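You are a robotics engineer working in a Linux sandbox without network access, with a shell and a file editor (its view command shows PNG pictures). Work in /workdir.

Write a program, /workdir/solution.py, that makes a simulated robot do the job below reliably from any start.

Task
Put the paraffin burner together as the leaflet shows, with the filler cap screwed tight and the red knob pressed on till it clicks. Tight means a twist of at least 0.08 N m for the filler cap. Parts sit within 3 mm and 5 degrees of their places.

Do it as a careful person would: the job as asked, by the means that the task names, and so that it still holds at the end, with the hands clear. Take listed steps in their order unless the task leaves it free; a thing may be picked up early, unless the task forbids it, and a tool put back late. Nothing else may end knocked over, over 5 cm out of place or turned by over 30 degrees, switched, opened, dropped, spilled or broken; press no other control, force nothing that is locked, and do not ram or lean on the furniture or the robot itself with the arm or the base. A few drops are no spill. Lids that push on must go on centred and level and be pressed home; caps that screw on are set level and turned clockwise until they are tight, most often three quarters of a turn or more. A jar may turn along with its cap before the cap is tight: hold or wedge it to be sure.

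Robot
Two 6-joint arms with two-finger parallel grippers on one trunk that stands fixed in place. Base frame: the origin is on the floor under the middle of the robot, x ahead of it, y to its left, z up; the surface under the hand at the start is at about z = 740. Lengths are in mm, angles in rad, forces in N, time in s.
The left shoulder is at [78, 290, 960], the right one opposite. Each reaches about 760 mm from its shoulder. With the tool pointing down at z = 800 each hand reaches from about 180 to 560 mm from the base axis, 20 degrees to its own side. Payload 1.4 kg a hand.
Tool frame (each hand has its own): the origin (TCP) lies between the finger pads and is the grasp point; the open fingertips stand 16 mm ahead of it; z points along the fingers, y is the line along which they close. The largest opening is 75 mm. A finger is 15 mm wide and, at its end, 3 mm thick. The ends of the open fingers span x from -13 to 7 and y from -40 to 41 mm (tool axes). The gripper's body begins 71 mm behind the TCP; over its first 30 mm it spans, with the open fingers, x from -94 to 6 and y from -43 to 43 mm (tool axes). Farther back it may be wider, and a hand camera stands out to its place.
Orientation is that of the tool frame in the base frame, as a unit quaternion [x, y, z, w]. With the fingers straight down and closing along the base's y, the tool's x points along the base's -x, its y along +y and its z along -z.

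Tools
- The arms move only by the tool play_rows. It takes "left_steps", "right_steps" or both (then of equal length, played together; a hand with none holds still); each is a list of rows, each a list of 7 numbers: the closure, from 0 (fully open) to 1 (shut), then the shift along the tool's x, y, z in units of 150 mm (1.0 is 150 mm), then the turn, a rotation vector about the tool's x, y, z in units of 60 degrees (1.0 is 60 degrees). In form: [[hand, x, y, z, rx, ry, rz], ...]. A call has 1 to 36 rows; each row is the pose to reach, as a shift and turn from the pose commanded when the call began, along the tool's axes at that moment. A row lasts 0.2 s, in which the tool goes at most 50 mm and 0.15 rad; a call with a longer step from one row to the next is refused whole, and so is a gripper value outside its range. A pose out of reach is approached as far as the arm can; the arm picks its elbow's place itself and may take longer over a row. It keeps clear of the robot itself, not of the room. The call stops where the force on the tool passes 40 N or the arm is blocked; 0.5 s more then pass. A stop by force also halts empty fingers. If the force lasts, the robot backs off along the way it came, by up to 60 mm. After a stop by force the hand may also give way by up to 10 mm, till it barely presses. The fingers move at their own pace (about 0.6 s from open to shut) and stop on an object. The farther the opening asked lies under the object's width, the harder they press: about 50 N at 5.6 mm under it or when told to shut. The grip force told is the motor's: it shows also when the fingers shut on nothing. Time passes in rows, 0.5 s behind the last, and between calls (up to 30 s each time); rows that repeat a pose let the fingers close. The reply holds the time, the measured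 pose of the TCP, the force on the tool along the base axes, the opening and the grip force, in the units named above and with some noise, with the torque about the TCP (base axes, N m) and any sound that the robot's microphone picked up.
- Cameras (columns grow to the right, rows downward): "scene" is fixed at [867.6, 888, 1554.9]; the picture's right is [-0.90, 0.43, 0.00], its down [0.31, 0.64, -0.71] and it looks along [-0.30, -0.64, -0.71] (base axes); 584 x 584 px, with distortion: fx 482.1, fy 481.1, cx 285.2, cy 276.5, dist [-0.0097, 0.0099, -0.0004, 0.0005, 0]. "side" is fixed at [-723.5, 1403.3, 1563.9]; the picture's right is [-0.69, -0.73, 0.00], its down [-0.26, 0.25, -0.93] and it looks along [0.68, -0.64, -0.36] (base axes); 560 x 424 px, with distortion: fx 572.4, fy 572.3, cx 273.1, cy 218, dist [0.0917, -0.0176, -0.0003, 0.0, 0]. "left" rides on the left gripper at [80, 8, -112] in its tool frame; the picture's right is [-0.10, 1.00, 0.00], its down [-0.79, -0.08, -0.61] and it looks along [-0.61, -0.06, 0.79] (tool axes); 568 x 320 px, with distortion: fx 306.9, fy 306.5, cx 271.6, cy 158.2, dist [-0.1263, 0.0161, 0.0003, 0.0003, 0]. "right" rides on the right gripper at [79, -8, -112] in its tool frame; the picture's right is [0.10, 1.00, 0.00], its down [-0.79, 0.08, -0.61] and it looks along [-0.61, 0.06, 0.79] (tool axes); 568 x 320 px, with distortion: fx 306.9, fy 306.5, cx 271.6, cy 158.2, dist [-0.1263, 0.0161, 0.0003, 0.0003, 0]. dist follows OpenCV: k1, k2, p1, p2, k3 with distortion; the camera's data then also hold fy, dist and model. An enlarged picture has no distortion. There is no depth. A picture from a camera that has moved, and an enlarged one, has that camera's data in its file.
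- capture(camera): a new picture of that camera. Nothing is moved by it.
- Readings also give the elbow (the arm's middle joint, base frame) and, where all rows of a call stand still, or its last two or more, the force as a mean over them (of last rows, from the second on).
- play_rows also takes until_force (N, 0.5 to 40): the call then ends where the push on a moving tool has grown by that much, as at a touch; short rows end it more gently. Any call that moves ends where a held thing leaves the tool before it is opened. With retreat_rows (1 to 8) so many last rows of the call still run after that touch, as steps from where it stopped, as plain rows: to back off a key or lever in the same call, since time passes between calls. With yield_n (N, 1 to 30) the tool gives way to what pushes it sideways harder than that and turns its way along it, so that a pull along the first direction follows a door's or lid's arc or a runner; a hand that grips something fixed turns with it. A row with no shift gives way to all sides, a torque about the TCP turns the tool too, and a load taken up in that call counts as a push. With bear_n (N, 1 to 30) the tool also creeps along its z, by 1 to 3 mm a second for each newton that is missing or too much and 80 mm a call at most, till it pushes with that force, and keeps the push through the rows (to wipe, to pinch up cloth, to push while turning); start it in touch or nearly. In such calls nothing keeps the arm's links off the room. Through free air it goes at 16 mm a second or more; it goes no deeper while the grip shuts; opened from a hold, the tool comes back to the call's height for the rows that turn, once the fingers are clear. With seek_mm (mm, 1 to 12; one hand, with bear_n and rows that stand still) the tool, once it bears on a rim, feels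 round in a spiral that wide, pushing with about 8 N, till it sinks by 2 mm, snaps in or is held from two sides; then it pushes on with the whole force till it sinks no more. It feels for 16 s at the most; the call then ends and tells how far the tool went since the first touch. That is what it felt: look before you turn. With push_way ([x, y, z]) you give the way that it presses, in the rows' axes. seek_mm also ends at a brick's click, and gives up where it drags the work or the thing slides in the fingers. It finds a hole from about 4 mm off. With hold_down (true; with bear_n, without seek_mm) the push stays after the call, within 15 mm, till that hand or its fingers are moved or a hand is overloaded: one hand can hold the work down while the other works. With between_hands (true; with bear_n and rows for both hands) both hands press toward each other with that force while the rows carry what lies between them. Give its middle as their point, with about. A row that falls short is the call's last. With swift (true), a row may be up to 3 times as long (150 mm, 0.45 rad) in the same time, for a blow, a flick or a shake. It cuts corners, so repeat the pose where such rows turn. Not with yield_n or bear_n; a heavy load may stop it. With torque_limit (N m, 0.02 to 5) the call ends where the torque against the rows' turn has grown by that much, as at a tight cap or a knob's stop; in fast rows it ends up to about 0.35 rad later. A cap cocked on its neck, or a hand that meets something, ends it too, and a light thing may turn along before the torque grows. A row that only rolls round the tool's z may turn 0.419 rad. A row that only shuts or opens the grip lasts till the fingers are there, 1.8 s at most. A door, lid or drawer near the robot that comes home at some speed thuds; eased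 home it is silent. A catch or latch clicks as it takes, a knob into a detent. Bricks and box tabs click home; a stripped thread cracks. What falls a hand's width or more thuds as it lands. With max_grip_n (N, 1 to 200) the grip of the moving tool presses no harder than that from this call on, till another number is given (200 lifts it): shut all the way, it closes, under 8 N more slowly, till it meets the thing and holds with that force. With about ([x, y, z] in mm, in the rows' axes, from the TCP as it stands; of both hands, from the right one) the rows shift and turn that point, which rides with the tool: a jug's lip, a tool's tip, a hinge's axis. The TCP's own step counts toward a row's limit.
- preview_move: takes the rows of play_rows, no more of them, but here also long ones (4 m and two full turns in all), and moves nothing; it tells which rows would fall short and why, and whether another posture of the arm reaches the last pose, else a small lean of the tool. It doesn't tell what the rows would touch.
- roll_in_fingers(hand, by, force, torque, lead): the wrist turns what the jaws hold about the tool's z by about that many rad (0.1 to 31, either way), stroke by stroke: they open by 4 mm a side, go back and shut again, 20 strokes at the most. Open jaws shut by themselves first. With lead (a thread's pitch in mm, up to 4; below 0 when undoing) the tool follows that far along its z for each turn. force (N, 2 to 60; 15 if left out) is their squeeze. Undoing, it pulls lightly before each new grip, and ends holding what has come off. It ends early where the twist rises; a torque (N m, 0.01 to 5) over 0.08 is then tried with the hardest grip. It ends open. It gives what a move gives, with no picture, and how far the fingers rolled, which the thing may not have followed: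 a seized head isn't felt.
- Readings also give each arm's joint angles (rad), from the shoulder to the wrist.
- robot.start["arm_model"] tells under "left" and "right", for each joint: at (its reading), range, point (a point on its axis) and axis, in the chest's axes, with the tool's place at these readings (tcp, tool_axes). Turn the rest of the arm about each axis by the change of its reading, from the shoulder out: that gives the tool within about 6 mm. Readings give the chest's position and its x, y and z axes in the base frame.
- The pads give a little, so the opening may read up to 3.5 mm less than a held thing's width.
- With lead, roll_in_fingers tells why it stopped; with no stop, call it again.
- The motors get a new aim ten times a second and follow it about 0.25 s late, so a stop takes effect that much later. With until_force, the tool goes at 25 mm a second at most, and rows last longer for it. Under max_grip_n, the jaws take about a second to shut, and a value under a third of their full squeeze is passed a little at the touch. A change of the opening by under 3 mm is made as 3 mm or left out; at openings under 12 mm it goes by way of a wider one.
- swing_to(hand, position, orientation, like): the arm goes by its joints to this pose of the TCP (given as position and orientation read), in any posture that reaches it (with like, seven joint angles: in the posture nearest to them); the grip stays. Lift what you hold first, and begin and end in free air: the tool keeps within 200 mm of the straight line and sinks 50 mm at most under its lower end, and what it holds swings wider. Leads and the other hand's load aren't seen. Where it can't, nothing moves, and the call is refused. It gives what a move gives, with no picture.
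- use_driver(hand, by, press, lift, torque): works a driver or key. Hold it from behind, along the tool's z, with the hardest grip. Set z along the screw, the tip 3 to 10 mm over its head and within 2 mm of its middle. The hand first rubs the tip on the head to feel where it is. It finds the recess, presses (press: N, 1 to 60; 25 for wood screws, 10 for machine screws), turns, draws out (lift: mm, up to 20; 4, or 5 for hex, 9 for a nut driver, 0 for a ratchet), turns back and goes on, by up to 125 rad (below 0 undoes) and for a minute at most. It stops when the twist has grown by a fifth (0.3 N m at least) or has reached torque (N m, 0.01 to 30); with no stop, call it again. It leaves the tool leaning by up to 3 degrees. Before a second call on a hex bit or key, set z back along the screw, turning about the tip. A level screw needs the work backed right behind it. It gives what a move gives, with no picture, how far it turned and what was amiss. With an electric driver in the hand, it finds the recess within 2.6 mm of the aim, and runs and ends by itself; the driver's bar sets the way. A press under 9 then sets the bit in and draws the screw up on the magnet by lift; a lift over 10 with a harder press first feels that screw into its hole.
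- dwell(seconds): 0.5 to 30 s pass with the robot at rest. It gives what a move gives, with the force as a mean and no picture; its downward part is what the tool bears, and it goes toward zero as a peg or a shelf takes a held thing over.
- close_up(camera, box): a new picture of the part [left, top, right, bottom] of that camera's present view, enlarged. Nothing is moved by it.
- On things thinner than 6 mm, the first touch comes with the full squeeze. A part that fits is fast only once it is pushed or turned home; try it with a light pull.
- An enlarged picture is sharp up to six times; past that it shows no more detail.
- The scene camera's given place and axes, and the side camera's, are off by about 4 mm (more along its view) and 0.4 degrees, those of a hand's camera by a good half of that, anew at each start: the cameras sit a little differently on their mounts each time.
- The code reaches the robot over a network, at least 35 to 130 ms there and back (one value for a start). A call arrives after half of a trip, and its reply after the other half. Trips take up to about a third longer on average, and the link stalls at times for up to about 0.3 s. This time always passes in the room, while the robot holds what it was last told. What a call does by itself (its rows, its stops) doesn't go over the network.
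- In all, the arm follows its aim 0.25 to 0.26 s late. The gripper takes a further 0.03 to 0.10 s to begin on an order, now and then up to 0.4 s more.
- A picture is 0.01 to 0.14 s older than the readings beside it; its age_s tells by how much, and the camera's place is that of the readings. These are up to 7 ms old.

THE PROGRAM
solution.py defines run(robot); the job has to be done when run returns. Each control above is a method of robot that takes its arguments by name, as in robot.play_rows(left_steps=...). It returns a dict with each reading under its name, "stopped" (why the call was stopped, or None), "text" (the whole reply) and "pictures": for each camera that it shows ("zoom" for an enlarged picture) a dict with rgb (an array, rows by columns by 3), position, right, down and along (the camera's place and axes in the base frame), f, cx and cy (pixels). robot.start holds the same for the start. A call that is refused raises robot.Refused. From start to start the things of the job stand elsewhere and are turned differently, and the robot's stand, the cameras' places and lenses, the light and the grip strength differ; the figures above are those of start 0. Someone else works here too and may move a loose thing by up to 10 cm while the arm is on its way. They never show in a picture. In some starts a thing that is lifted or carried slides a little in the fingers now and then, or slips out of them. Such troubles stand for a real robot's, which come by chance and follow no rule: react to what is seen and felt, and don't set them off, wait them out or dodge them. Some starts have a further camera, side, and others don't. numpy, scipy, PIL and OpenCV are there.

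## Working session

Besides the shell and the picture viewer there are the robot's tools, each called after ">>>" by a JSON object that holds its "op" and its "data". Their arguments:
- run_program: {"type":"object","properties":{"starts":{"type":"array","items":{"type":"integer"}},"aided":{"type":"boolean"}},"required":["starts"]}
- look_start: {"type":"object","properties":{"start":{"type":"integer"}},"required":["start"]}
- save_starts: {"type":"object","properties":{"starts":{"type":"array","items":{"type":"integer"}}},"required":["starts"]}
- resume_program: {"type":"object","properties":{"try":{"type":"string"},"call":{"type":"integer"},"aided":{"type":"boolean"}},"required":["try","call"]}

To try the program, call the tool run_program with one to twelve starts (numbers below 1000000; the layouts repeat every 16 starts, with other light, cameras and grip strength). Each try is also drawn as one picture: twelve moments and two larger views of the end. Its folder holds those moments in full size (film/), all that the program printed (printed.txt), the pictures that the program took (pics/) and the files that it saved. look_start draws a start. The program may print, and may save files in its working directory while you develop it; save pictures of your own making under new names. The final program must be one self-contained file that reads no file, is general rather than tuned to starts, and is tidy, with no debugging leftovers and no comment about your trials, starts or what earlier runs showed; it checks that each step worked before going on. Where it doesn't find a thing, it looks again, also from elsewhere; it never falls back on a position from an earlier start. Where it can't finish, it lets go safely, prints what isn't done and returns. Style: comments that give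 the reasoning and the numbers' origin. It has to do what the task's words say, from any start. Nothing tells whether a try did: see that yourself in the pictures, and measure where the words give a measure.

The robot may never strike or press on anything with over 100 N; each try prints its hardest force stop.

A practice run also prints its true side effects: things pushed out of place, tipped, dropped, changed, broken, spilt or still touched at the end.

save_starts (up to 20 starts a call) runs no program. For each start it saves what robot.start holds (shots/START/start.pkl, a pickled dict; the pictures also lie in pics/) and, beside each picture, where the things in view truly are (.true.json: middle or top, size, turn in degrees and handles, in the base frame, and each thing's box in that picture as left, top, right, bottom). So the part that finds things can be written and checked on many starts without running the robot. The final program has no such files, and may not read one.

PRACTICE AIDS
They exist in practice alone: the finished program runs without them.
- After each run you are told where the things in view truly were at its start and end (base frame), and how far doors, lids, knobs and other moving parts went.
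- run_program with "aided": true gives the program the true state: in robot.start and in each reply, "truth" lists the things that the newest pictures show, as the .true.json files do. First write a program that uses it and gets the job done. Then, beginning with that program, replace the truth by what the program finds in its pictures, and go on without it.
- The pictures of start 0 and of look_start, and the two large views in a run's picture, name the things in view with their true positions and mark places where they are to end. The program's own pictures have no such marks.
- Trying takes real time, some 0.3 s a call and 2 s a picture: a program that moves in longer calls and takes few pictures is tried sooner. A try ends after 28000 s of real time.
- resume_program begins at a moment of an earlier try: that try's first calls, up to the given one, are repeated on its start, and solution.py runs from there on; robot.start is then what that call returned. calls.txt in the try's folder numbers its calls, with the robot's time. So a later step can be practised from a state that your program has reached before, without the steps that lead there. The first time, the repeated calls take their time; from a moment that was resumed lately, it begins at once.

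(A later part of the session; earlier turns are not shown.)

```bash
cd /workdir && cat src/f_room.py src/h_hands.py
```

```text
# ---------------------------------------------------------------- the room

PITCHES = np.radians([-25, -12, 0, 10, 20, 28, 36, 44, 52, 60, 68])
SWINGS = np.radians([0, 15, -15, 30, -30, 45, -45, 60, -60, 80, -80, 100, -100])


class Thing:
    """Something to keep clear of. colour is its tint against the table's."""

    def __init__(self, name, shape, colour=(0, 0, 0)):
        self.name, self.shape, self.colour = name, shape, np.array(colour)
        self.crisp = 0.7 if shape is STAND else 1.0       # the pot stand's creases are rounded, so fewer of them fit closely
        self.T = None         # its pose; None while it is in a hand, on the burner or missing
        self.missing, self.last = True, None      # last: the place to begin the search at
        self.leans, self.fallen = [0.0], False    # how it may be lying; whether it last was found other than upright

    @property
    def round(self):
        return not len(self.shape.lines)

    def lose(self, place):
        self.T, self.missing, self.last = None, True, np.r_[place[:2], TABLE + 20]
        self.leans = np.radians([0, *RESTS.get(self.shape, ())])

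    def rest(self, lean):
        """Its pose when it touches a floor at z = 0 at this lean, with its middle over the origin."""
        R, rings = rot([0, lean, 0]), self.shape.rings
        return pose([-R[0, 2] * self.height / 2, 0, (rings[:, 3:4] * abs(R[2, 0]) - rings[:, 4:] * R[2, 2]).max()], R)

    def unlike(self, views, T):
        """How far the colour at T is from its own; it seldom passes 1.5 for the thing itself."""
        miss = (tint(views, self.shape, T, TABLE) - self.colour) / ([0.25, 0.06, 0.06] + 0.15 * np.abs(self.colour))
        return float(np.fmin(np.linalg.norm(miss), 5))

    @property
    def corners(self):
        low, high = self.shape.boxes().min((0, 1)), self.shape.boxes().max((0, 1))
        return block(low, high).boxes()[0]

    @property
    def middle(self):
        return self.corners.mean(0)

    @property
    def size(self):
        return np.linalg.norm(np.ptp(self.corners, axis=0)) / 2

    @property
    def height(self):
        return self.corners[-1, 2]

    def outline(self, T):
        """Points all over its edges."""
        return apply(T, self.shape.samples(np.array([1e3, 0, 1e3]), 15.0)[0])

    def balls(self, T):
        points = self.outline(T)
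        return np.c_[points, np.full(len(points), 1.0)]


class Part(Thing):
    """A part of the burner.

    seat: where its foot belongs in the tank's frame; mouth: the height at which it first has to fit closely;
    grips: the point where it is pinched with the width there, and another if it is taken differently when it has fallen.
    """

    def __init__(self, name, shape, colour, seat, mouth, *grips):
        super().__init__(name, shape, colour)
        self.seat, self.mouth, self.grips = np.array(seat, float), mouth, grips
        self.slot = None      # a leg's place in the holder
        self.placed = self.done = False       # let go of on its seat; checked there
        self.snags = []

    @property
    def grip(self):
        return np.array(self.grips[-self.fallen][:3], float)

    @property
    def width(self):
        return self.grips[-self.fallen][3]

    @property
    def opening(self):
        """The fingers' opening to take it."""
        return min(self.width + 22, OPEN)

    @property
    def ajar(self):
        """The fingers' opening to let it go."""
        return min(self.width + 12, OPEN)

    def snag(self, stage, arm, hold, why):
        """Note that a way of taking or of mounting it has failed."""
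        self.snags.append((stage, arm, pitch_of(inv(hold))))
        return Trouble(why)

    def wariness(self, stage, arm, hold):
        """A cost that makes other holds, and then the other arm, look better with each failure."""
        return sum(5 if abs(pitch - pitch_of(inv(hold))) < 0.07 else 2 for *way, pitch in self.snags if way == [stage, arm])

    def fills(self, width):
        """Whether the fingers' opening is its own: the pads give by up to 3.5 mm, and the collar is a quarter thinner on top."""
        return max(0.7 * self.width - 3, 1.0) < width < self.width + 3

    def holds(self):
        """The ways to hold it: its poses in the tool's frame. The pot stand is taken by a fin, from either end."""
        return [inv(pinch(self.grip, heading, pitch, self.grip[2] > 25)) for pitch in PITCHES for heading in (0, np.pi)[:2 - self.round]]

    def slanted(self, pitch):
        """A hold for when it has fallen; by the very fingertips if it is thin, so that they clear the table."""
        return raised(inv(pinch(self.grip, 0, pitch, False)), max(9.5 - self.width / 2, 0))

    def makeshifts(self):
        """Holds that only serve to stand it elsewhere.

        Fallen, it may be taken at any angle to its axis. At the very end of the reach the fingertips go on its top edge,
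        so that the camera under the hand clears the table.
        """
        if self.fallen:
            return [self.slanted(pitch) for pitch in np.radians(np.arange(-180, 180, 4))]
        point = self.grip if self.shape in (LEG, STAND) else (self.height - 4) * UP
        return [inv(pinch(point, 0, pitch, False)) for pitch in np.radians(np.arange(46, 80, 2))]


def pinch(point, heading, pitch, deep):
    """The tool's pose with point between the pads: near their tips, or where they are wider if deep."""
    R = tool_axes(heading, pitch)
    return pose(point - R @ ([-2.5, 0, 4.0] if deep else [0, 0, 10.5]), R)


def backed(T, distance):
    """T drawn back, halfway between up and along the fingers: straight up would be out of reach for far things."""
    return pose(distance * unit(UP - T[:3, 2])) @ T


class Room:
    """What stands where, and ways through it."""
    CLEARANCE = 22.0      # on the way: the tool's lag and cut corners take up to half of it
    FRINGE = 110.0        # how far an arm may stick out of the ground that is known to be free of walls

    def __init__(self, arms, things):
        self.arms, self.things = arms, things
        self.floor = TABLE
        self.random = np.random.default_rng(0)
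        self.ground = np.vstack([Thing("trunk", TRUNK).corners] + [arm.T[:3, 3] for arm in arms])[:, :2]
        self.ground = np.vstack([self.ground] + [arm.chain.base[:2] + [250, 0] for arm in arms])
        self.footprints, self.fence = [], ConvexHull(self.ground).equations

    def claim(self, points):
        """Where things stand there is no wall, nor between them and the robot."""
        self.footprints.append(points[:, :2])
        self.fence = ConvexHull(np.vstack([self.ground] + self.footprints)).equations

    @property
    def rim(self):
        """The sides of the ground that is known to be table: all that things have been seen to stand on."""
        return ConvexHull(np.vstack(self.footprints)).equations

    def beyond(self, points):
        return (points[:, :2] @ self.fence[:, :2].T + self.fence[:, 2]).max(1)

    def other(self, arm):
        return self.arms[arm is self.arms[0]]

    def distances(self, points, radii, skip=()):
        """From balls to the unknown room, the table, the robot's trunk and each thing: one row for each of these."""
        rows = [self.FRINGE - self.beyond(points), points[:, 2] - self.floor, TRUNK.distance(points)]
        for thing in self.things:
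            if thing.T is not None and thing not in skip:
                local = apply(inv(thing.T), points)
                rows.append(np.linalg.norm(local - thing.middle, axis=1) - thing.size)
                near = rows[-1] - radii < 40
                rows[-1][near] = thing.shape.distance(local[near])
        return np.array(rows) - radii

    def vacant(self, thing, T):
        """Whether a thing could be at T without standing on another's ground."""
        foot = thing.outline(T)[:, :2]
        # What has fallen may have come to rest against something.
        foot = np.vstack([foot + shrink * (foot.mean(0) - foot) for shrink in (0.15 * bool(lean_of(T)), 0.5)])
        points = np.vstack([np.c_[foot, np.full(len(foot), TABLE + z)] for z in (2.5, 20, 90)])
        return self.distances(points, 0, [thing])[3:].min() > 1.5

    def gaps(self, arm, qs, body, skip=(), alone=False, other_q=None):
        """Clearance of an arm from each obstacle (rows; the other arm's is the last) in each posture (columns)."""
        balls = arm.balls(qs, body)
        points, radii = balls[..., :3].reshape(-1, 3), balls[..., 3].ravel()
        # The robot refuses to bring a hand within 45 mm of the line from its own shoulder to its elbow.
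        hand, upper = balls[..., :3] - arm.chain.base, balls[:, -5:-4, :3] - arm.chain.base
        own = np.linalg.norm(hand - upper * np.clip((hand * upper).sum(2, keepdims=True) / UPPER_ARM ** 2, 0, 1), axis=2) - 45
        own[:, -5:] = np.inf
        rows = np.vstack([self.distances(points, radii, skip), own.ravel() - radii])
        if not alone:
            bulk = self.other(arm).bulk(self.other(arm).q if other_q is None else other_q)
            rows = np.vstack([rows, (cdist(points, bulk[:, :3]) - bulk[:, 3]).min(1) - radii - 20])
        return rows.reshape(len(rows), len(qs), -1).min(2)

    def risk(self, arm, poses, body, skip=()):
        """A cost for poses that come near obstacles or the ends of the reach; infinite if they won't do."""
        margin = min(map(arm.margin, poses))
        if margin < 0.015:
            return np.inf
        qs = [arm.joints(T) for T in poses]
        gaps = self.gaps(arm, qs, body, skip, alone=True).min(1)
        if gaps.min() < 0.5:
            return np.inf
        # The steep terms keep plans so far from these bounds that they still work with the hold as it turns out.
        return ((6 * np.exp(-gaps / 5) + 15 * np.exp(-gaps / 1.5)).sum() + 4 * np.exp(-gaps[0] / 30)
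                + 4 * np.exp(-margin / 0.07) + 20 * np.exp(-margin / 0.025) + 8 * max(BENT - qs[0][2], 0))

    def in_sight(self, arm, eye, point, skip=()):
        """Whether nothing, the other arm included, stands between a camera and what is within 35 mm of a point."""
        line = point + unit(eye - point) * np.arange(min(35 / np.hypot(*unit(eye - point)[:2]), 70), np.linalg.norm(eye - point), 5)[:, None]
        other = self.other(arm)
        balls = other.balls([other.q], hand_balls(other.width))[0]
        return (self.distances(line, np.zeros(len(line)), skip)[2:].min() > 2
                and (cdist(line, balls[:, :3]) - balls[:, 3]).min() > 8)

    @staticmethod
    def between(a, b):
        """Postures from a to b, about 20 mm apart: no joint is more than 700 mm from the hand."""
        n = int(np.linalg.norm((b - a) * [600, 600, 500, 300, 220, 180]) / 20) + 1
        return a + (b - a) * np.linspace(0, 1, n + 1)[:, None]

    def route(self, arm, goal, body, clearance):
        """Postures along a short free way to the goal, through random ones where needed; None if there is none."""
        ends = [arm.T, goal]
        poses = ends + [raised(T, up) for T in ends for up in (30, 60, 110)] + [backed(T, d) for T in ends for d in (40, 90)]
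        leans = [(wrap(facing(T) - arm.bearing(T[:3, 3])), pitch_of(T)) for T in ends]
        for u in self.random.uniform(-0.1, 1.1, 250):
            p = (1 - u) * ends[0][:3, 3] + u * goal[:3, 3] + self.random.normal([0, 0, 70], [70, 70, 60])
            swing, pitch = (1 - u) * np.array(leans[0]) + u * np.array(leans[1]) + self.random.normal(0, 0.2, 2)
            poses.append(pose(p, tool_axes(arm.bearing(p) + swing, pitch)))
        qs = np.array([arm.q, arm.joints(goal)] + [arm.joints(T) for T in poses[2:] if arm.margin(T) > 0.06])
        gaps = self.gaps(arm, qs, body).T[:, :, None]
        keep = (gaps.min((1, 2)) > clearance) | (np.arange(len(qs)) < 2)
        qs, gaps = qs[keep], gaps[keep]
        weighted = qs * [450, 450, 400, 250, 180, 120]
        cost, checked = cdist(weighted, weighted) + 25, set()
        for _ in range(300):
            before = dijkstra(cost, indices=0, return_predecessors=True)[1]
            if before[1] < 0:
                break
            path = [1]
            while path[0]:
                path.insert(0, before[path[0]])
            for i, j in zip(path, path[1:]):
                if (i, j) not in checked:
                    leg = self.between(qs[i], qs[j])
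                    # Next to an end that is closer than the clearance, it is enough to be drawing away.
                    ramp = clearance / 7 * np.arange(len(leg)) - 1
                    need = np.minimum(np.minimum(gaps[i] + ramp, gaps[j] + ramp[::-1]), clearance)
                    if (self.gaps(arm, leg, body) < need).any():
                        cost[i, j] = cost[j, i] = np.inf
                        break
                    checked.add((i, j))
            else:
                return [q for i, j in zip(path, path[1:]) for q in [*self.between(qs[i], qs[j])[1:], qs[j]]]
        return None


# ---------------------------------------------------------------- taking and setting down

class Hands(Lookout):
    """Choosing grips, picking parts up and setting them down."""
    DETOUR = 7.0      # the cost of handling a part twice
    SQUEEZE = 40.0    # N; with less, a push of 10 N beside the pads turns a part in them
    PUSHES = (0, 0, 0.5, 1, 2, 4, 7, 12, 18, 24, 30, 36)   # N; the task gives up to about 25 for a push fit, and friction takes some

    def placing(self, arm, part, hold, T, lift, opening, skip, any_turn=False):
        """The least risky way to have a part, held so, rest at T and be raised by lift: its cost and the part's pose."""
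        if any_turn or part.round and abs(T[2, 2]) > 0.9:
            middle = apply(T, part.middle)
            turns = [about(middle, yawed(arm.bearing(middle) + swing - facing(T @ inv(hold)))) @ T for swing in SWINGS]
        else:
            turns = [T @ pose(R=yawed(np.radians(a))) for a in ((0, 180) if part.round else FINS)]
        best, body = (np.inf, None), hand_balls(opening)
        for P in turns:
            G = P @ inv(hold)
            # Swung aside or leaning far, the hand sees less of the work and the wrist gives more.
            cost = 0.8 * wrap(facing(G) - arm.bearing(G[:3, 3])) ** 2 + (pitch_of(G) - 0.15) ** 2
            if cost < best[0] and -1.2 < pitch_of(G) < 1.45:       # beyond these, the hand's body or camera is in the table
                cost += self.room.risk(arm, [G, raised(G, lift)] + [backed(G, d) for d in (12, 25, 40, 55)], body, skip)
                best = min(best, (cost, P), key=lambda choice: choice[0])
        return best

    def seat(self, part):
        return self.tank.T @ pose(part.seat)

    def over(self, part):
        """How far above its seat a part passes 20 mm over what is round the seat."""
        solids = self.tank.shape.solids
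        near = np.linalg.norm(solids[:, :2] - part.seat[:2], axis=1) - solids[:, 6] < part.corners[-1, 0] + 5
        return (solids[near, 2] + solids[near, 5]).max() + 20 - part.seat[2]

    def lift(self, part, T):
        """How far a part at T has to rise to be free of the table, the holder or the burner."""
        x, y, z = apply(inv(self.seat(part)), T[:3, 3])
        return max(self.over(part) - z, 25) if np.hypot(x, y) < 15 else 25 if part.slot is None else 40

    def taking(self, arm, part, hold, T):
        part.T, now = T, part.T
        cost, P = self.placing(arm, part, hold, level(T), self.lift(part, T), part.opening, [])
        part.T = now
        return cost + (part.wariness("take", arm, hold) if T is now else 0), P

    def mounting(self, arm, part, hold):
        """A leaning hand counts against it once more: pressing down drives such a hand outward."""
        if part.fallen:       # it is stood up first, and then taken with a firmer grip
            return np.inf, None
        cost, P = self.placing(arm, part, hold, self.seat(part), self.over(part), part.ajar, [part])
        return cost + 3 * pitch_of(inv(hold)) ** 2 + part.wariness("mount", arm, hold), P

    def ways(self, part):
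        """All pairs of an arm and a hold, and what it costs to mount a part with each."""
        ways = [(arm, hold) for arm in self.arms for hold in part.holds()]
        return ways, np.array([self.mounting(arm, part, hold)[0] for arm, hold in ways])

    def spots(self, part):
        """Free places on the table, among the things that stand on it and in easy reach of both arms."""
        points = lattice([500, 500, 0], 30) + [350, 100, self.calibration.table]
        radius = part.size if part.fallen else part.corners[-1, 0]
        room = self.room.distances(points + 20 * UP, 0, [part])[2:].min(0) - radius
        edge = (points[:, :2] @ self.room.rim[:, :2].T + self.room.rim[:, 2]).max(1)
        reach = np.array([np.linalg.norm(points[:, :2] - arm.chain.base[:2], axis=1) for arm in self.arms])
        scores = 1000 - np.abs(reach - 400).max(0) + 2 * np.minimum(room, 100)
        return [pose(points[k]) for k in peaks(scores * (room > 30) * (edge < -10 - radius), points, 60, 12)]

    def relays(self, part):
        """Poses to leave a part in, each after the cost of taking it anew there and mounting it; cheapest first.

        Close over the table a hand can turn a part by about 90 degrees. So one that has fallen may first have to be laid
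        where it can be taken at about 50 degrees to its axis. A squat one can be let go of askew, and rocks the rest.
        """
        spots, fallen, part.fallen = self.spots(part), part.fallen, False
        ways, mounts = self.ways(part)
        good = [(*way, mount) for way, mount in zip(ways, mounts) if mount <= mounts.min() + 3]
        relays = [(self.DETOUR + min(self.taking(arm, part, hold, S)[0] + mount for arm, hold, mount in good), S) for S in spots]
        part.fallen, squat = fallen, fallen and part.height < 50
        relays += [(cost + 16 * askew ** 2, S @ part.rest(askew)) for cost, S in relays for askew in (0.25, -0.25, 0.5, -0.5) if squat]
        for S in (raised(S, 6) @ V for S in spots for V in spins(np.pi / 6, 3.0) if fallen):
            # Laying it down is the last resort. 6 mm up, the fingertips clear the table even round a leg.
            poses = [S @ part.rest(np.pi / 2 + askew) for askew in (0, 0.17)[:1 + squat]]
            again = min(self.taking(arm, part, part.slanted(pitch), poses[0])[0] for arm in self.arms for pitch in (-0.87, 0.98))
            relays += [(8 * self.DETOUR + again + 2 * k, P) for k, P in enumerate(poses)]
        return sorted(relays, key=lambda relay: relay[0])

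    def plan(self, parts):
        """The handiest of some like parts, and the arm and hold to take it with: to its seat or to a better spot."""
        ways, mounts = self.ways(parts[0])
        takes = np.array([[self.taking(arm, part, hold, part.T)[0] for arm, hold in ways] for part in parts])
        n, k = np.unravel_index(np.argmin(takes + mounts), takes.shape)
        cost, part, way = takes[n, k] + mounts[k], parts[n], ways[k]
        direct = cost
        if cost > min(takes.min() + mounts.min() + self.DETOUR, 30):
            nearest = parts[np.argmin(takes.min(1))]
            firsts = list(zip(takes[parts.index(nearest)], ways))
            firsts += [(self.taking(arm, nearest, hold, nearest.T)[0] + self.DETOUR, (arm, hold))
                       for arm in self.arms for hold in nearest.makeshifts()]
            firsts = sorted(firsts, key=lambda each: each[0])[:None if nearest.fallen else 6]
            for onward, S in self.relays(nearest):
                for first, (arm, hold) in firsts:
                    total = first + onward + (self.standing(arm, nearest, hold, S)[0] if first + onward < cost else 0)
                    if total < cost:
                        cost, part, way = total, nearest, (arm, hold)
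        say("plan", part.name, cost, way[0].name, np.degrees(pitch_of(inv(way[1]))), 'direct' if cost == direct else 'relay', "takes", takes.min(), "mounts", mounts.min(), 'direct', direct)
        if cost == np.inf:
            raise Trouble("no hand can bring the %s to its place" % part.name)
        return part, *way

    def standing(self, arm, part, hold, S):
        return self.placing(arm, part, hold, S, 25, part.opening, [part], any_turn=not lean_of(S))

    def back_off(self, arm, distance):
        """Draw a hand straight back, as far as its reach allows."""
        for T in (backed(arm.T, d) for d in np.arange(distance, 0, -10)):
            if arm.margin(T) > 0.01:
                return arm.go(T)

    def moved_away(self, thing):
        whole = self.holder if thing in self.legs and thing.slot is not None else thing
        whole.lose(whole.T[:3, 3])
        for leg in self.legs:
            if whole is self.holder and leg.slot is not None:
                leg.T = None
        raise Trouble("the %s isn't where it was" % whole.name)

    def review(self, arm, part):
        """Make sure that what stood near a part still stands there, as far as it shows."""
        wide = self.look(arm)
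        for thing in [self.holder] + self.parts:
            if thing.T is not None and thing is not part and not (thing in self.legs and thing.slot is not None):
                others, wide.hiders = wide.hiders, {each: T for each, T in wide.hiders.items() if each is not thing}
                shown = len(wide.edges(thing.shape, thing.T, 4.0)[0]) / (len(wide.edges(thing.shape, thing.T, 4.0, True)[0]) + 1)
                clear = wide.unhidden(thing.outline(thing.T)).mean()
                wide.hiders = others
                if np.linalg.norm(thing.T[:3, 3] - part.T[:3, 3]) < 150 + thing.size and shown * clear > 0.75:
                    T = self.measure(arm, thing, thing.T, 20)
                    self.moved_away(thing) if T is None else self.found(thing, T)

    def close_in(self, arm, part, hold):
        """Bring the open fingers round a part by sight, from 55 mm off, and shut them."""
        sightings = 0
        for near in (False, True, True, True):
            seen = self.measure(arm, part, part.T, 5 if near else 10, hidden=part.T)
            if seen is not None:
                part.T, sightings = seen, sightings + 1
            elif near and not sightings:
                break
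            G = pose(apply(part.T, part.grip), level(part.T)[:3, :3]) @ pose(-part.grip) @ inv(hold)
            say("grasp miss", twist_between(G, arm.T) * [1, 1, 1, 57, 57, 57])
            if not near:
                arm.approach(raised(G, 8))
            elif (np.abs(twist_between(G, arm.T)[:3]) < [2.5, 1.5, 2.5]).all():
                break
            arm.settle(G, 1.0)
        if sightings:
            if part.fallen and part.shape is LEG:       # so thin that the fingertips have to skim the table
                arm.go(raised(G, -5), lag=arm.trim, stride=3)
            arm.fingers(0, max_grip_n=self.SQUEEZE)
            say("width", arm.width, arm.reply[arm.name + "_grasp_force"], twist_between(G, arm.T) * [1, 1, 1, 57, 57, 57])
        if not part.fills(arm.width) or not sightings:
            arm.fingers(part.opening)
            self.back_off(arm, 55)
            self.moved_away(part)

    def take(self, arm, part, hold):
        """Pick a part up."""
        seen = None
        self.park(self.room.other(arm))
        for swing in (0, 0.7, -0.7):
            if seen is None and self.face(arm, apply(part.T, part.grip), swing, 0.2, 220 + part.size, [part]):
                seen = self.measure(arm, part, part.T, 20, 0.3 if part.fallen else 0.06)
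        if seen is None:
            self.moved_away(part)
        part.T = seen
        self.review(arm, part)
        cost, P = self.taking(arm, part, hold, part.T)
        if cost == np.inf or not self.travel(arm, backed(P @ inv(hold), 55), part.opening):
            raise part.snag("take", arm, hold, "there is no way to the " + part.name)
        part.T = P
        self.close_in(arm, part, hold)
        # The pads centre the part and stand it square to themselves.
        hold, lift = inv(arm.T) @ part.T, self.lift(part, part.T)
        point = apply(hold, part.grip) * [1, 0, 1]
        R = rot(np.cross(hold[:3, 1], [0, np.sign(hold[1, 1]), 0])) @ hold[:3, :3]
        arm.load, arm.hold, part.T, part.slot = part, pose(point - R @ part.grip, R), None, None
        arm.go(raised(arm.T, lift), lag=arm.lag, stride=6.0)
        self.check_load(arm)

    def check_load(self, arm):
        """Give a part up for lost when the fingers have shut on nothing."""
        part = arm.load
        if part and not part.fills(arm.width):
            arm.load = None
            part.lose(arm.T[:3, 3])
            raise Trouble("the %s slipped out of the fingers" % part.name)

    def lower(self, arm, S, error, most):
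        """Lower a held part along the upright through S till it is there or stuck; tells how far above S it stays.

        error takes the readings to the truth; most gives the hardest push (N) at each height. The arm gives 4 to 12 mm
        for each newton, and not just downward. So each short step aims at the upright itself, and a push is laid on top
        of it, only where the part sticks, as what the joints give under a force straight down.
        """
        def height():
            self.check_load(arm)
            rel = inv(S) @ error @ arm.T @ arm.hold
            say('    at', rel[:3, 3], 'tilt', np.degrees(rel[:2, 2]), 'push', self.PUSHES[stuck], 'F', arm.force, 'dq', arm.lag * 1000, 'w', arm.width)
            return (error @ arm.T @ arm.hold - S)[2, 3]

        stuck = 0
        z = lowest = height()
        while z > 0.5 and stuck < len(self.PUSHES) and self.PUSHES[stuck] <= most(z):
            # Led round in a spiral, the joints and the rim stop sticking, and the part finds its way in from 4 mm off.
            # On a rim the step has to be short for that, or it would drive the foot outward.
            step = 0.5 if stuck > 1 and most(z) < 10 else min(10.0 if most(z) > 10 else 4.5, z + 2) + 3 * (stuck == 1)
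            T = inv(error) @ raised(S, z - step) @ inv(arm.hold)
            radii = np.interp(range(32), [0, 20, 32], [1.5, min(stuck + 2, 8), 0]) if stuck > 1 else []
            arm.go(*[pose([*around(r, 45 * k), 0]) @ T for k, r in enumerate(radii)], T,
                   lag=arm.trim + arm.yielding(self.PUSHES[stuck]), stride=8 if stuck else 3)
            z = height()
            stuck = stuck + 1 if lowest - z < 1 else max(stuck - (lowest - z > 0.7 * step), 0)
            lowest = min(lowest, z)
        return z

    def let_go(self, arm):
        """Ease off, open and draw back; tells where the part was left."""
        part, P = arm.load, arm.T @ arm.hold
        arm.go(arm.T)
        arm.fingers(part.ajar)
        arm.load = None
        self.back_off(arm, 55)
        return P

    def set_down(self, arm, spots, dearest=np.inf):
        """Stand what a hand holds on the best of some spots, given with the costs that follow; False if none will do."""
        part, other = arm.load, self.room.other(arm)
        choices = [(onward + cost, P) for onward, S in spots if onward < dearest
                   for cost, P in [self.standing(arm, part, arm.hold, S)] if onward + cost < dearest]
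        for cost, S in sorted(choices, key=lambda choice: choice[0]):
            say("set down at", S[:2, 3], cost, dearest, np.degrees([np.arctan2(-S[2, 0], S[2, 2]), pitch_of(S @ inv(arm.hold)), wrap(facing(S @ inv(arm.hold)) - arm.bearing(S[:3, 3]))]).round())
            if self.travel(arm, raised(S, 30) @ inv(arm.hold)):
                self.check_load(arm)
                self.face(other, apply(arm.T @ arm.hold, part.middle), 0, 0.6, 300)
                self.sight_load(arm, part)
                arm.approach(raised(S, 16) @ inv(arm.hold))
                arm.settle(raised(S, 8) @ inv(arm.hold), 1.0)
                # The table's height is known to about 3 mm.
                self.lower(arm, raised(S, -4), np.eye(4), lambda z: 2 * (z > 7))
                self.found(part, level(self.let_go(arm)))
                return True
        return False

    def find_load(self, views, part, tool, hold, reach):
        """A held part's pose in views, given the tool's and the last known hold; it may have slid or turned since."""
        cov = spread([3, 1.5, 3], [0.7, 3], 0.01 if part.round else 1.0, part.grip)
        fit = locate(views, part.shape, tool @ hold, reach, cov)
        if fit.support < 0.4 * part.crisp:
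            turns = [about(part.grip, rot(a * hold[1, :3])) for a in np.arange(-0.7, 0.71, 0.035)]
            cov = spread([10, 1.5, 10], [0.7, 20], 0.01 if part.round else 1.0, part.grip)
            turned = locate(views, part.shape, tool @ hold, np.maximum(reach, [16, 0, 16]), cov, turns, 1.3, 6)
            fit = turned if turned.support > max(1.25 * fit.support, 0.32 * part.crisp) else fit
        return fit

    def sight_load(self, arm, part):
        """Measure how a part lies in the fingers: by the hand's own camera, and for its lean by the other's too."""
        P = arm.T @ arm.hold
        views = [self.look(each, part.outline(P), 16, [part]) for each in (arm, self.room.other(arm))]
        own = self.find_load(views[:1], part, arm.T, arm.hold, [8, 2, 8])
        far = locate(views[1:], part.shape, own.T, 16, spread(10, 2, 0.01 if part.round else 1.0, part.grip), grain=1.4)
        if far.support > 0.3 * part.crisp:
            views[1].T = pose(apply(own.T, part.grip) - apply(far.T, part.grip)) @ views[1].T
            own = refine(views, part.shape, own.T, own.T, spread([3, 1.5, 3], [0.7, 3], 0.01 if part.round else 1.0, part.grip))
        note("load " + part.name, views, [(part.shape, own.T)], own.support, own.count, far.support, twist_between(P, own.T) * [1, 1, 1, 57, 57, 57])
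        if own.support > 0.3 * part.crisp:
            arm.hold = inv(arm.T) @ own.T
```

```bash
cd /workdir && cat src/i_job.py exp/e13.py exp/dbg.py
```

```text
# ---------------------------------------------------------------- the job

class Job(Hands):
    """Putting the parts onto the tank: one hand brings a part, the other one watches from the side."""

    def check_tank(self, arm, swing=0.0):
        """Measure the tank anew: it is light, and someone may have moved it."""
        burner = [self.tank] + [part for part in self.parts if part.placed]
        for each, aside in ((arm, 0), (arm, 0.6), (arm, -0.6), (self.room.other(arm), 0)):
            if self.face(each, apply(self.tank.T, [0, 0, 60]), swing + aside, 0.5, 330, burner) and self.sight_tank(each):
                return
        raise Trouble("the tank doesn't show")

    def anchored(self, arm, points, pivot, turn=0.0, least=60):
        """A view of these points, its camera placed by the tank in it; what the arm reads wrong then drops out."""
        view = self.look(arm, points, 12, [self.tank])
        # On fewer than 450 edge points the fit can be some mm off, so a wider picture helps out.
        scant = len(view.edges(self.tank.shape, self.tank.T, 2.0)[0]) < 450
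        views = [view] + ([self.look(arm, self.tank.outline(self.tank.T), 12, [self.tank])] if scant else [])
        fit = locate(views, self.tank.shape, self.tank.T, 12, spread(2.5, 0.3, 0.5 + 57 * turn, pivot), spins(0.03, turn), 1.0)
        DBG['anchor'] = DBG.get('anchor', [])[-3:] + [fit.support, fit.count * (-1 if scant else 1), apply(fit.T, pivot) - apply(self.tank.T, pivot)]
        if fit.support < 0.25 or fit.count < least * len(views):
            note("no tank", views, [(self.tank.shape, fit.T)], *DBG['anchor'][-3:])
            return None
        view.error = self.tank.T @ inv(fit.T)
        view.T, view.hiders[self.tank] = view.error @ view.T, self.tank.T
        return view

    def mouth(self, part):
        return apply(self.tank.T, [*part.seat[:2], part.mouth + 4])

    def sight(self, arm, part, reach):
        """See a held part against the tank from two sides; gives what takes its pose as read to the true one."""
        self.check_load(arm)
        other, pivot, radius = self.room.other(arm), np.r_[part.seat[:2], part.mouth], part.corners[-1, 0] + 6
        below = apply(self.tank.T, [pivot + [*around(radius, a), z] for a in (0, 90, 180, 270) for z in (0, -25)])
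        points = np.vstack([part.outline(arm.T @ arm.hold), below])
        views = own, _ = [self.anchored(each, points, pivot) for each in (arm, other)]
        if not own:
            # A hand that leans far looks over the tank; the other one then has to see both sides.
            self.sight_load(arm, part)
            swing = wrap(facing(other.T) - other.bearing(self.mouth(part)))
            if self.face(other, self.mouth(part), -0.8 * np.sign(swing), 0.5, 230):
                views.append(self.anchored(other, points, pivot))
        views = [view for view in views if view]
        if not views:
            raise Trouble("the tank isn't where it was")
        for view in views:
            view.hiders.pop(part)
        tool = own.error @ arm.T if own else arm.T
        fit = self.find_load(views, part, tool, arm.hold, [reach, 2 if own else reach, reach])
        rel = inv(self.tank.T) @ fit.T
        note('sight ' + part.name, views, [(self.tank.shape, self.tank.T), (part.shape, fit.T)], *DBG['anchor'], '| part', fit.support, fit.count, 'dhold', twist_between(arm.hold, inv(tool) @ fit.T) * [1, 1, 1, 57, 57, 57])
        say('    off', rel[:3, 3] - pivot, 'tilt', np.degrees(rel[:2, 2]), 'sd', np.sqrt(np.diag(fit.cov)) * [1, 1, 1, 57, 57, 57] if fit.count else None)
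        if fit.support < 0.25 * part.crisp:
            raise Trouble("the %s doesn't show in the fingers" % part.name)
        arm.hold = inv(tool) @ fit.T if own else arm.hold
        return fit.T @ inv(arm.T @ arm.hold)

    def align(self, arm, part, S):
        """Bring a held part upright and right over the mouth of its seat; gives the error of the readings there."""
        H, planned = raised(S, part.mouth - part.seat[2] + 6), arm.hold
        error = self.sight(arm, part, 10)
        if np.linalg.norm(twist_between(planned, arm.hold)[3:]) > 0.12:
            raise Trouble("the %s has turned in the fingers" % part.name)
        arm.approach(inv(error) @ raised(H, 8) @ inv(arm.hold))
        for _ in range(3):
            arm.settle(inv(error) @ H @ inv(arm.hold), 0.7)
            expected, error = error @ arm.T @ arm.hold, self.sight(arm, part, 5)
            miss = twist_between(expected, error @ arm.T @ arm.hold)
            # The tightest fits, wick and collar, are still led in from 1 mm off.
            if np.hypot(*miss[:2]) < 1.0 and np.linalg.norm(miss[3:6 - part.round]) < 0.02:
                break
        arm.settle(inv(error) @ raised(H, -2) @ inv(arm.hold), 0.5)
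        return error

    def insert(self, arm, part, S, error):
        """Lower an aligned part into its seat and press it home; False if it won't go."""
        if part.shape is KNOB:
            # Its spring begins right in the mouth. Pushed hard, the arm reads too low, so only the click tells.
            self.lower(arm, S, error, lambda z: 1)
            T = arm.T
            for push in self.PUSHES[5:]:
                if not arm.clicked:
                    arm.go(T, lag=arm.yielding(push), stride=6)
                    self.check_load(arm)
                    say('    press', push, (inv(S) @ error @ arm.T @ arm.hold)[:3, 3], arm.force)
            return arm.clicked
        thread = 5.0 if part.shape is CAP else 0      # the cap stops where its thread begins
        home, depth = raised(S, thread), part.mouth - part.seat[2] - thread
        for aside, nearly in ((1.0, 2.5), (1.5, 1.5), (np.inf, 1.0)):
            # A part that still stands on the rim is never forced; one that is nearly home needs no more than a nudge.
            if self.lower(arm, home, error, lambda z: 7 if z > depth - 4 else 24 if z > nearly else 1) > 3:
                return False
            # It may have slid in the fingers instead of going in, and the play of stacked parts adds up to nearly 3 mm.
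            error = self.sight(arm, part, 6)
            x, y, z = (inv(home) @ error @ arm.T @ arm.hold)[:3, 3]
            if z < 2.0 and np.hypot(x, y) < aside:
                return True
            if z < 2.0:
                arm.settle(inv(error) @ raised(home, 3) @ inv(arm.hold), 0.7)
        return False

    def mount(self, arm, part):
        """Put the part in a hand onto the burner."""
        other = self.room.other(arm)
        self.check_tank(other)
        cost, S = self.mounting(arm, part, arm.hold)
        if cost == np.inf or not self.travel(arm, raised(S, self.over(part)) @ inv(arm.hold)):
            raise part.snag("mount", arm, arm.hold, "there is no way to bring the %s to its place" % part.name)
        self.check_load(arm)
        # The other camera tells most when it looks square to this one's heading.
        swing = wrap(facing(arm.T) - other.chain.side * np.pi / 2 - other.bearing(self.mouth(part)))
        self.face(other, self.mouth(part), np.clip(swing, -0.6, 0.6), 0.5, 230)
        hover, arm.clicked = arm.T, False
        try:
            if not self.insert(arm, part, S, self.align(arm, part, S)):
                raise Trouble("the %s won't go into its place" % part.name)
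        except Trouble as trouble:
            arm.go(raised(arm.T, hover[2, 3] - arm.T[2, 3]), stride=6.0)
            raise part.snag("mount", arm, arm.hold, trouble)
        self.let_go(arm)
        part.T, part.placed = self.seat(part), True

    def stroke(self, part):
        """The arm and the poses for the longest clockwise stroke on the cap; the more upright the hand, the better."""
        swings, body, choices = np.radians(np.arange(120, -121, -10)), hand_balls(part.opening), []
        for arm in self.arms:
            for pitch in PITCHES:
                poses = [pinch(apply(part.T, part.grip), arm.bearing(part.T[:3, 3]) + swing, pitch, False) for swing in swings]
                free = [self.room.risk(arm, [G, backed(G, 25), backed(G, 55)], body) < 14 for G in poses]
                choices += [(len(run) - 10 * abs(pitch) - part.wariness("take", arm, inv(poses[0])), arm, poses[run[0]:run[-1] + 1])
                            for run in np.split(np.arange(len(free)), np.flatnonzero(np.diff(free)) + 1) if free[run[0]] and len(run) > 3]
        if not choices:
            raise Trouble("there is no room to turn the filler cap")
        return max(choices, key=lambda choice: choice[0])[1:]

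    def screw(self, part):
        """Turn the cap clockwise, 10 degrees at a time, till it is tight; tells how many steps that took.

        The joints' friction is as large as the 0.08 N m that are asked, so the twist reading has to pass 0.2. Or the
        other hand sees the tank turn along: that takes a twist of 0.2 or more, as the tank has to drag the arm with it.
        """
        self.check_tank(max(self.arms, key=lambda arm: np.linalg.norm(arm.T[:3, 3] - self.seat(part)[:3, 3])))
        part.T, part.missing = raised(self.seat(part), 3), False      # halfway down the thread
        arm, poses = self.stroke(part)
        other, hold = self.room.other(arm), inv(pinch(part.grip, 0, pitch_of(poses[0]), False))
        say("screw", arm.name, np.degrees(pitch_of(poses[0])), len(poses))
        if not self.travel(arm, backed(poses[0], 55), part.opening):
            raise part.snag("take", arm, hold, "there is no way to the filler cap")
        for distance in (400, 520, 640):
            self.face(other, apply(self.tank.T, [0, 0, 60]), 0, 0.5, distance, [self.tank])
            if self.room.gaps(arm, [arm.joints(G) for G in poses], arm.body())[-1].min() > 15:
                break
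        else:
            self.park(other)
        part.T = poses[0] @ hold
        self.close_in(arm, part, hold)
        centre = apply(part.T, part.grip)
        centre[2] = apply(self.seat(part), part.grip)[2] + 2
        poses = [pinch(centre, facing(G), pitch_of(G), False) for G in poses]
        points, pivot = self.tank.outline(self.tank.T), [0, 0, 60]
        start, twists = self.anchored(other, points, pivot, least=350), [0.0] * 3

        def tight(G):
            arm.go(G, lag=arm.yielding(4))
            twists.append(arm.reply[arm.name + "_moment"][2])
            say('  turn', len(twists), arm.T[:3, 3] - G[:3, 3], 'M', arm.reply[arm.name + '_moment'], 'F', arm.force, 'dq', arm.lag * 1000, 'w', arm.width)
            if not part.fills(arm.width):
                raise Trouble("the fingers came off the filler cap")
            if start and np.mean(twists[-2:]) > 0.1:      # running free, it reads about 0.05
                now = self.anchored(other, points, pivot, 0.2, 350)
                say('     tank turned', now and np.degrees(heading_of((now.error @ inv(start.error))[:, 0])), DBG['anchor'][-3:])
                if now and heading_of((now.error @ inv(start.error))[:, 0]) > 0.035:
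                    return True
            return min(twists[-2:]) > 0.2 or np.mean(twists[-4:]) > 0.2 or len(twists) > 100      # the thread takes 75 steps

        try:
            while not any(tight(G) for G in poses[1:]):
                arm.go(arm.T)
                arm.fingers(part.ajar)
                arm.go(*[raised(G, 3) for G in poses[::-1]], lag=arm.trim)
                arm.settle(raised(poses[0], 1.5), 1.5)
                arm.fingers(0)
        finally:
            arm.go(arm.T)
            arm.fingers(part.opening)
            self.back_off(arm, 55)
            self.check_tank(other)
            part.T = self.seat(part)
        return len(twists) - 3

    def inspect(self, part):
        """Where a part lies that was let go of on its seat, as both hands see it; None if it doesn't show."""
        S = part.T = self.seat(part)
        points = np.vstack([part.outline(raised(S, height)) for height in (-15, 10)])
        views = [view for view in (self.anchored(arm, points, part.seat) for arm in self.arms) if view]
        for view in views:
            view.hiders.pop(part)
        leans, spin = [pose(R=rot(w)) for w in lattice([0.14, 0.14, 0], 0.07)], 0.01 if part.round else 1
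        fit = locate(views, part.shape, S, [3, 3, 8], spread([2, 2, 8], 2, spin))
        if fit.support < 0.35 * part.crisp:
            askew = locate(views, part.shape, raised(S, 10), [8, 8, 22], spread([5, 5, 15], 8, spin), leans, 1.3, 6)
            fit = askew if askew.support > 1.2 * fit.support else fit
        rel = inv(S) @ fit.T
        if views: note('after ' + part.name, views, [(self.tank.shape, self.tank.T), (part.shape, fit.T)], fit.support, fit.count, rel[:3, 3], np.degrees(rel[:2, 2]), *DBG['anchor'])
        say('TRUTH', truth_rel(self.robot, part))
        return fit.T if fit.support > 0.3 * part.crisp else None

    def finish(self, part):
        """Check that a part is down on its seat, which leaves it under 3 mm of play; a doubt gets a second look.

        A quarter turn of the cap is 0.6 mm. If it stands higher than that, it is tried once more.
        """
        highest = 0.6 if part.shape is CAP and self.screw(part) > 8 else 2.2
        near, far = sorted(self.arms, key=lambda arm: np.linalg.norm(arm.T[:3, 3] - apply(self.seat(part), part.grip)))
        for looks in ([(near, 0)], [(far, 0.3 * far.chain.side), (near, -0.5 * near.chain.side)]):
            for look in looks:
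                self.check_tank(*look)
            T = self.inspect(part)
            miss = np.zeros(6) if T is None else twist_between(self.seat(part), T)
            home = miss[2] < highest and np.hypot(*miss[:2]) < 3.5 and np.hypot(*miss[3:5]) < np.radians(4)
            if home and T is not None:
                break
        if not home:
            part.T, part.placed = T, part.shape is CAP
            raise Trouble("the %s isn't home" % part.name)
        # Only the parts in the middle have more play than the pictures have error.
        self.tank.shape += part.shape.at(*part.seat + miss[:3] * [1, 1, 0] * (not part.seat[:2].any()))
        part.T, part.done = None, True

    def step(self, part):
        """One move toward having a part in its place."""
        if part.placed:
            return self.finish(part)
        for arm in self.arms:
            self.check_load(arm)
            if arm.load:
                direct = self.mounting(arm, part, arm.hold)[0]
                if direct < self.ways(part)[1].min() + self.DETOUR + 3 or not self.set_down(arm, self.relays(part), direct):
                    self.mount(arm, part)
                return
        if part.T is None or any(thing.last is not None for thing in self.room.things):
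            for arm in self.arms:
                self.back_off(arm, self.calibration.table + 200 - arm.T[2, 3])
            self.search()
        like = [each for each in self.parts if each.shape is part.shape and each.T is not None]
        if not like:
            raise Trouble("the %s is nowhere to be seen" % part.name)
        source, arm, hold = self.plan([part] if part in like and part.slot is None else like)
        for name in ("T", "slot", "missing", "last", "leans", "fallen"):       # any leg will do for any socket
            vars(source)[name], vars(part)[name] = vars(part)[name], vars(source)[name]
        self.take(arm, part, hold)

    def assemble(self):
        self.calibrate()
        self.search()
        for part in self.parts:
            if part is self.legs[0]:
                # The far legs first, so that no hand has to reach over one.
                base = min((arm.chain.base for arm in self.arms), key=lambda base: np.linalg.norm(base - self.tank.T[:3, 3]))
                seats = sorted((leg.seat for leg in self.legs), key=lambda seat: -np.linalg.norm(apply(self.tank.T, seat) - base))
                for leg, seat in zip(self.legs, seats):
                    leg.seat = seat
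            troubles = 0
            for _ in range(30):
                try:
                    self.step(part)
                except Trouble as trouble:
                    troubles += 4 if "nowhere" in str(trouble) else 1
                    print("At the %s: %s." % (part.name, trouble))
                    say("TROUBLE", part.name, trouble)
                if part.done or troubles > 8:
                    break
            if not part.done:
                return

    def withdraw(self):
        """Stand down whatever is still held and take the hands away."""
        for arm in self.arms:
            try:
                if arm.load:
                    self.set_down(arm, [(0, S) for S in self.spots(arm.load)])
                self.park(arm)
            except Trouble as trouble:
                print("On leaving: %s." % trouble)


def run(robot):
    job = Job(robot)
    try:
        job.assemble()
    except Trouble as trouble:
        print("Given up: %s." % trouble)
    job.withdraw()
    left = [part.name for part in job.parts if not part.done]
    print("Not in place: %s." % ", ".join(left) if left else "The burner is put together.")

# practice only: let parts fall on purpose, then run the recovery till they stand again
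def run(robot):
    job = Job(robot); seed = int(robot.start['left_position'][0] * 10 + robot.start['left_position'][1] * 100); rng = np.random.default_rng(abs(seed))
    job.calibrate()
    job.search()
    def tr(part): return [(t['centre'], t['tilt']) for arm in ('scene', 'left', 'right') for t in robot.capture(camera=arm).get('truth', []) if t['name'] == NAMES[part.name] and t['centre'][2] != 819][:1]
    parts = [p for p in job.parts if p.name in WHICH] if WHICH else job.parts[:10]
    for part in parts:
        say('=====', part.name)
        try:
            if part.T is None: continue
            p, arm, hold = job.plan([part]); job.take(arm, part, hold)
            lean = rng.choice(np.radians(RESTS[part.shape])) if part.round else 0
            part.fallen = True; spots = job.spots(part)[:6]; part.fallen = False
            for k in rng.permutation(len(spots)):
                S = spots[k]; tip = (rng.uniform(.9, 1.5) if lean < 1.6 else rng.uniform(1.5, 2.0)) * (1 if pitch_of(inv(arm.hold)) < .1 else -1) * part.round
                pitch = np.clip(pitch_of(inv(arm.hold)) + tip, -1.35, 1.35)
                G = pinch(S[:3, 3] + UP * (110 if abs(pitch) > 1 else 75), arm.bearing(S[:3, 3]) + rng.choice([-1, 1]) * (1.6 if pitch < 0 else .5), pitch, False)
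                if arm.margin(G) > .03 and job.room.gaps(arm, [arm.joints(G)], arm.body(), alone=True).min() > 15 and job.travel(arm, G): break
            arm.fingers(part.opening); arm.load = None; part.lose(arm.T[:3, 3]); robot.dwell(seconds=3)
            say('DROPPED', part.name, tr(part))
        except Trouble as e:
            say('SETUP FAILED', e)
        troubles = 0
        while troubles < 3 and (part.T is None or part.fallen):
            try:
                if part.T is None and not any(a.load for a in job.arms):
                    for arm in job.arms: job.back_off(arm, job.calibration.table + 200 - arm.T[2, 3])
                    job.search()
                    say('FOUND', None if part.T is None else (apply(part.T, part.middle), np.degrees(lean_of(part.T))), tr(part))
                    if part.T is None: troubles = 9
                else:
                    job.step(part)
                    if not any(a.load for a in job.arms): say('LEFT', tr(part))
            except Trouble as e:
                say('TROUBLE', part.name, e, tr(part)); troubles += 1 + 2 * ('no hand' in str(e))
        say('RESULT', part.name, 'ok' if troubles < 3 else 'FAILED', tr(part))
        part.missing = False
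        for arm in job.arms:
            if arm.load: arm.fingers(OPEN); arm.load = None
WHICH = []


# ---- dev only
import pickle, time
np.set_printoptions(precision=2, suppress=True, linewidth=200)
LOG = open('log.txt', 'w')
DBG = dict(n=0, t0=time.time(), robot=None, notes=[])
def say(*a):
    print('[%5.0f|%4.0f %4.0f]' % (DBG.get('time', 0), time.time() - DBG['t0'], time.process_time()), *[np.round(x, 2) if isinstance(x, (float, np.floating)) else x for x in a], flush=True, file=LOG)
def note(tag, views, items, *rest):
    DBG['n'] += 1
    say('#%d' % DBG['n'], tag, *rest)
    ims = []
    for view in views:
        im = (255 * (view.rgb[:, :, ::-1] / 255.) ** .7).astype(np.uint8)
        im[view.free == 0] = im[view.free == 0] // 2 + np.array([40, 0, 0], np.uint8)
        im = cv2.resize(im, None, fx=1.5, fy=1.5, interpolation=cv2.INTER_CUBIC)
        saved = view.hiders
        for k, (shape, T) in enumerate(items):
            view.hiders = {t: P for t, P in saved.items() if t.shape is not shape}
            for u, v in (view.edges(shape, T, 2.0)[1] + .5) * 1.5 - .5:
                cv2.circle(im, (int(round(u * 4)), int(round(v * 4))), 3, [(255, 0, 255), (0, 255, 255), (255, 255, 0)][k % 3], -1, cv2.LINE_AA, 2)
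        view.hiders = saved
        ims.append(im[::-1, ::-1] if im.shape[0] < im.shape[1] else im)
    im = np.ascontiguousarray(np.hstack(ims))
    cv2.putText(im, '%d %s' % (DBG['n'], tag), (5, 20), 0, .6, (0, 0, 255), 2)
    cv2.imwrite('n%03d.jpg' % DBG['n'], im, [cv2.IMWRITE_JPEG_QUALITY, 88])
    rec = dict(tag=tag, items=[(vars(s), T) for s, T in items], rest=rest,
               views=[dict(T=v.T, q=getattr(v, 'readings', None), arm=getattr(getattr(v, 'arm', None), 'name', None), f=v.f, c=v.c, rgb=cv2.imencode('.png', v.rgb)[1], free=cv2.imencode('.png', v.free)[1], hiders=[(t.name, vars(t.shape), P) for t, P in v.hiders.items()]) for v in views])
    pickle.dump(rec, open('n%03d.pkl' % DBG['n'], 'wb'))
_read = Arm.read
def _logged(self, reply):
    _read(self, reply)
    DBG['time'] = reply['time']
    if time.time() - DBG['t0'] > 14000 and not DBG.get('over'):
        DBG['over'] = True
        raise SystemExit('dev time limit')
    if 'truth' in reply: DBG['truth'] = reply['truth']
    extra = [l for l in reply['text'].split('\n') if l and not l.startswith(('left_', 'right_', 'time', 'chest', 'left joints', 'right joints'))]
    if extra and reply['time'] > 0: say('  REPLY', self.name, extra)
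Arm.read = _logged
NAMES = {'knob': 'wick knob', 'filler cap': 'filler cap', 'wick': 'burner wick', 'collar': 'burner collar', 'narrow tube': 'narrow flame tube', 'wide tube': 'wide flame tube', 'jacket': 'burner jacket', 'spreader': 'flame spreader', 'leg': 'burner leg', 'pot stand': 'pot stand', 'tank': 'paraffin burner tank', 'leg holder': 'leg holder'}
def tpose(t): return pose([t["centre"][0], t["centre"][1], t["foot_top_z"][0]], yawed(np.radians(t["yaw"] + (30 if "tank" in t["name"] or "stand" in t["name"] else 0))))
def from_truth(job, truth):
    left = list(truth)
    for thing in job.room.things:
        for t in left:
            if t['name'] == NAMES.get(thing.name):
                thing.T = tpose(t); left.remove(t); break
def truth_now(robot):
    r = robot.capture(camera='scene')
    return r.get('truth', [])
def truth_rel(robot, part):
    if 'truth' not in robot.start: return None
    tr = truth_now(robot); K = [tpose(t) for t in tr if 'tank' in t['name']]
    if not K: return None
    c = [(apply(inv(K[0]), [t['centre'][0], t['centre'][1], t['foot_top_z'][0]]) - part.seat, t.get('tilt')) for t in tr if t['name'] == NAMES[part.name]]
    return min(c, key=lambda p: np.linalg.norm(p[0]), default=None), 'tank', K[0][:2, 3], round(np.degrees(heading_of(K[0][:, 0])))

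_run = run
def run(robot):
    import cProfile, pstats, resource
    prof = cProfile.Profile()
    try:
        prof.runcall(_run, robot) if PROFILE else _run(robot)
    finally:
        say('END rss', resource.getrusage(resource.RUSAGE_SELF).ru_maxrss // 1024)
        pickle.dump(DBG.get('sightings'), open('sightings.pkl', 'wb'))
        if PROFILE: prof.dump_stats('prof.out')
PROFILE = False
```

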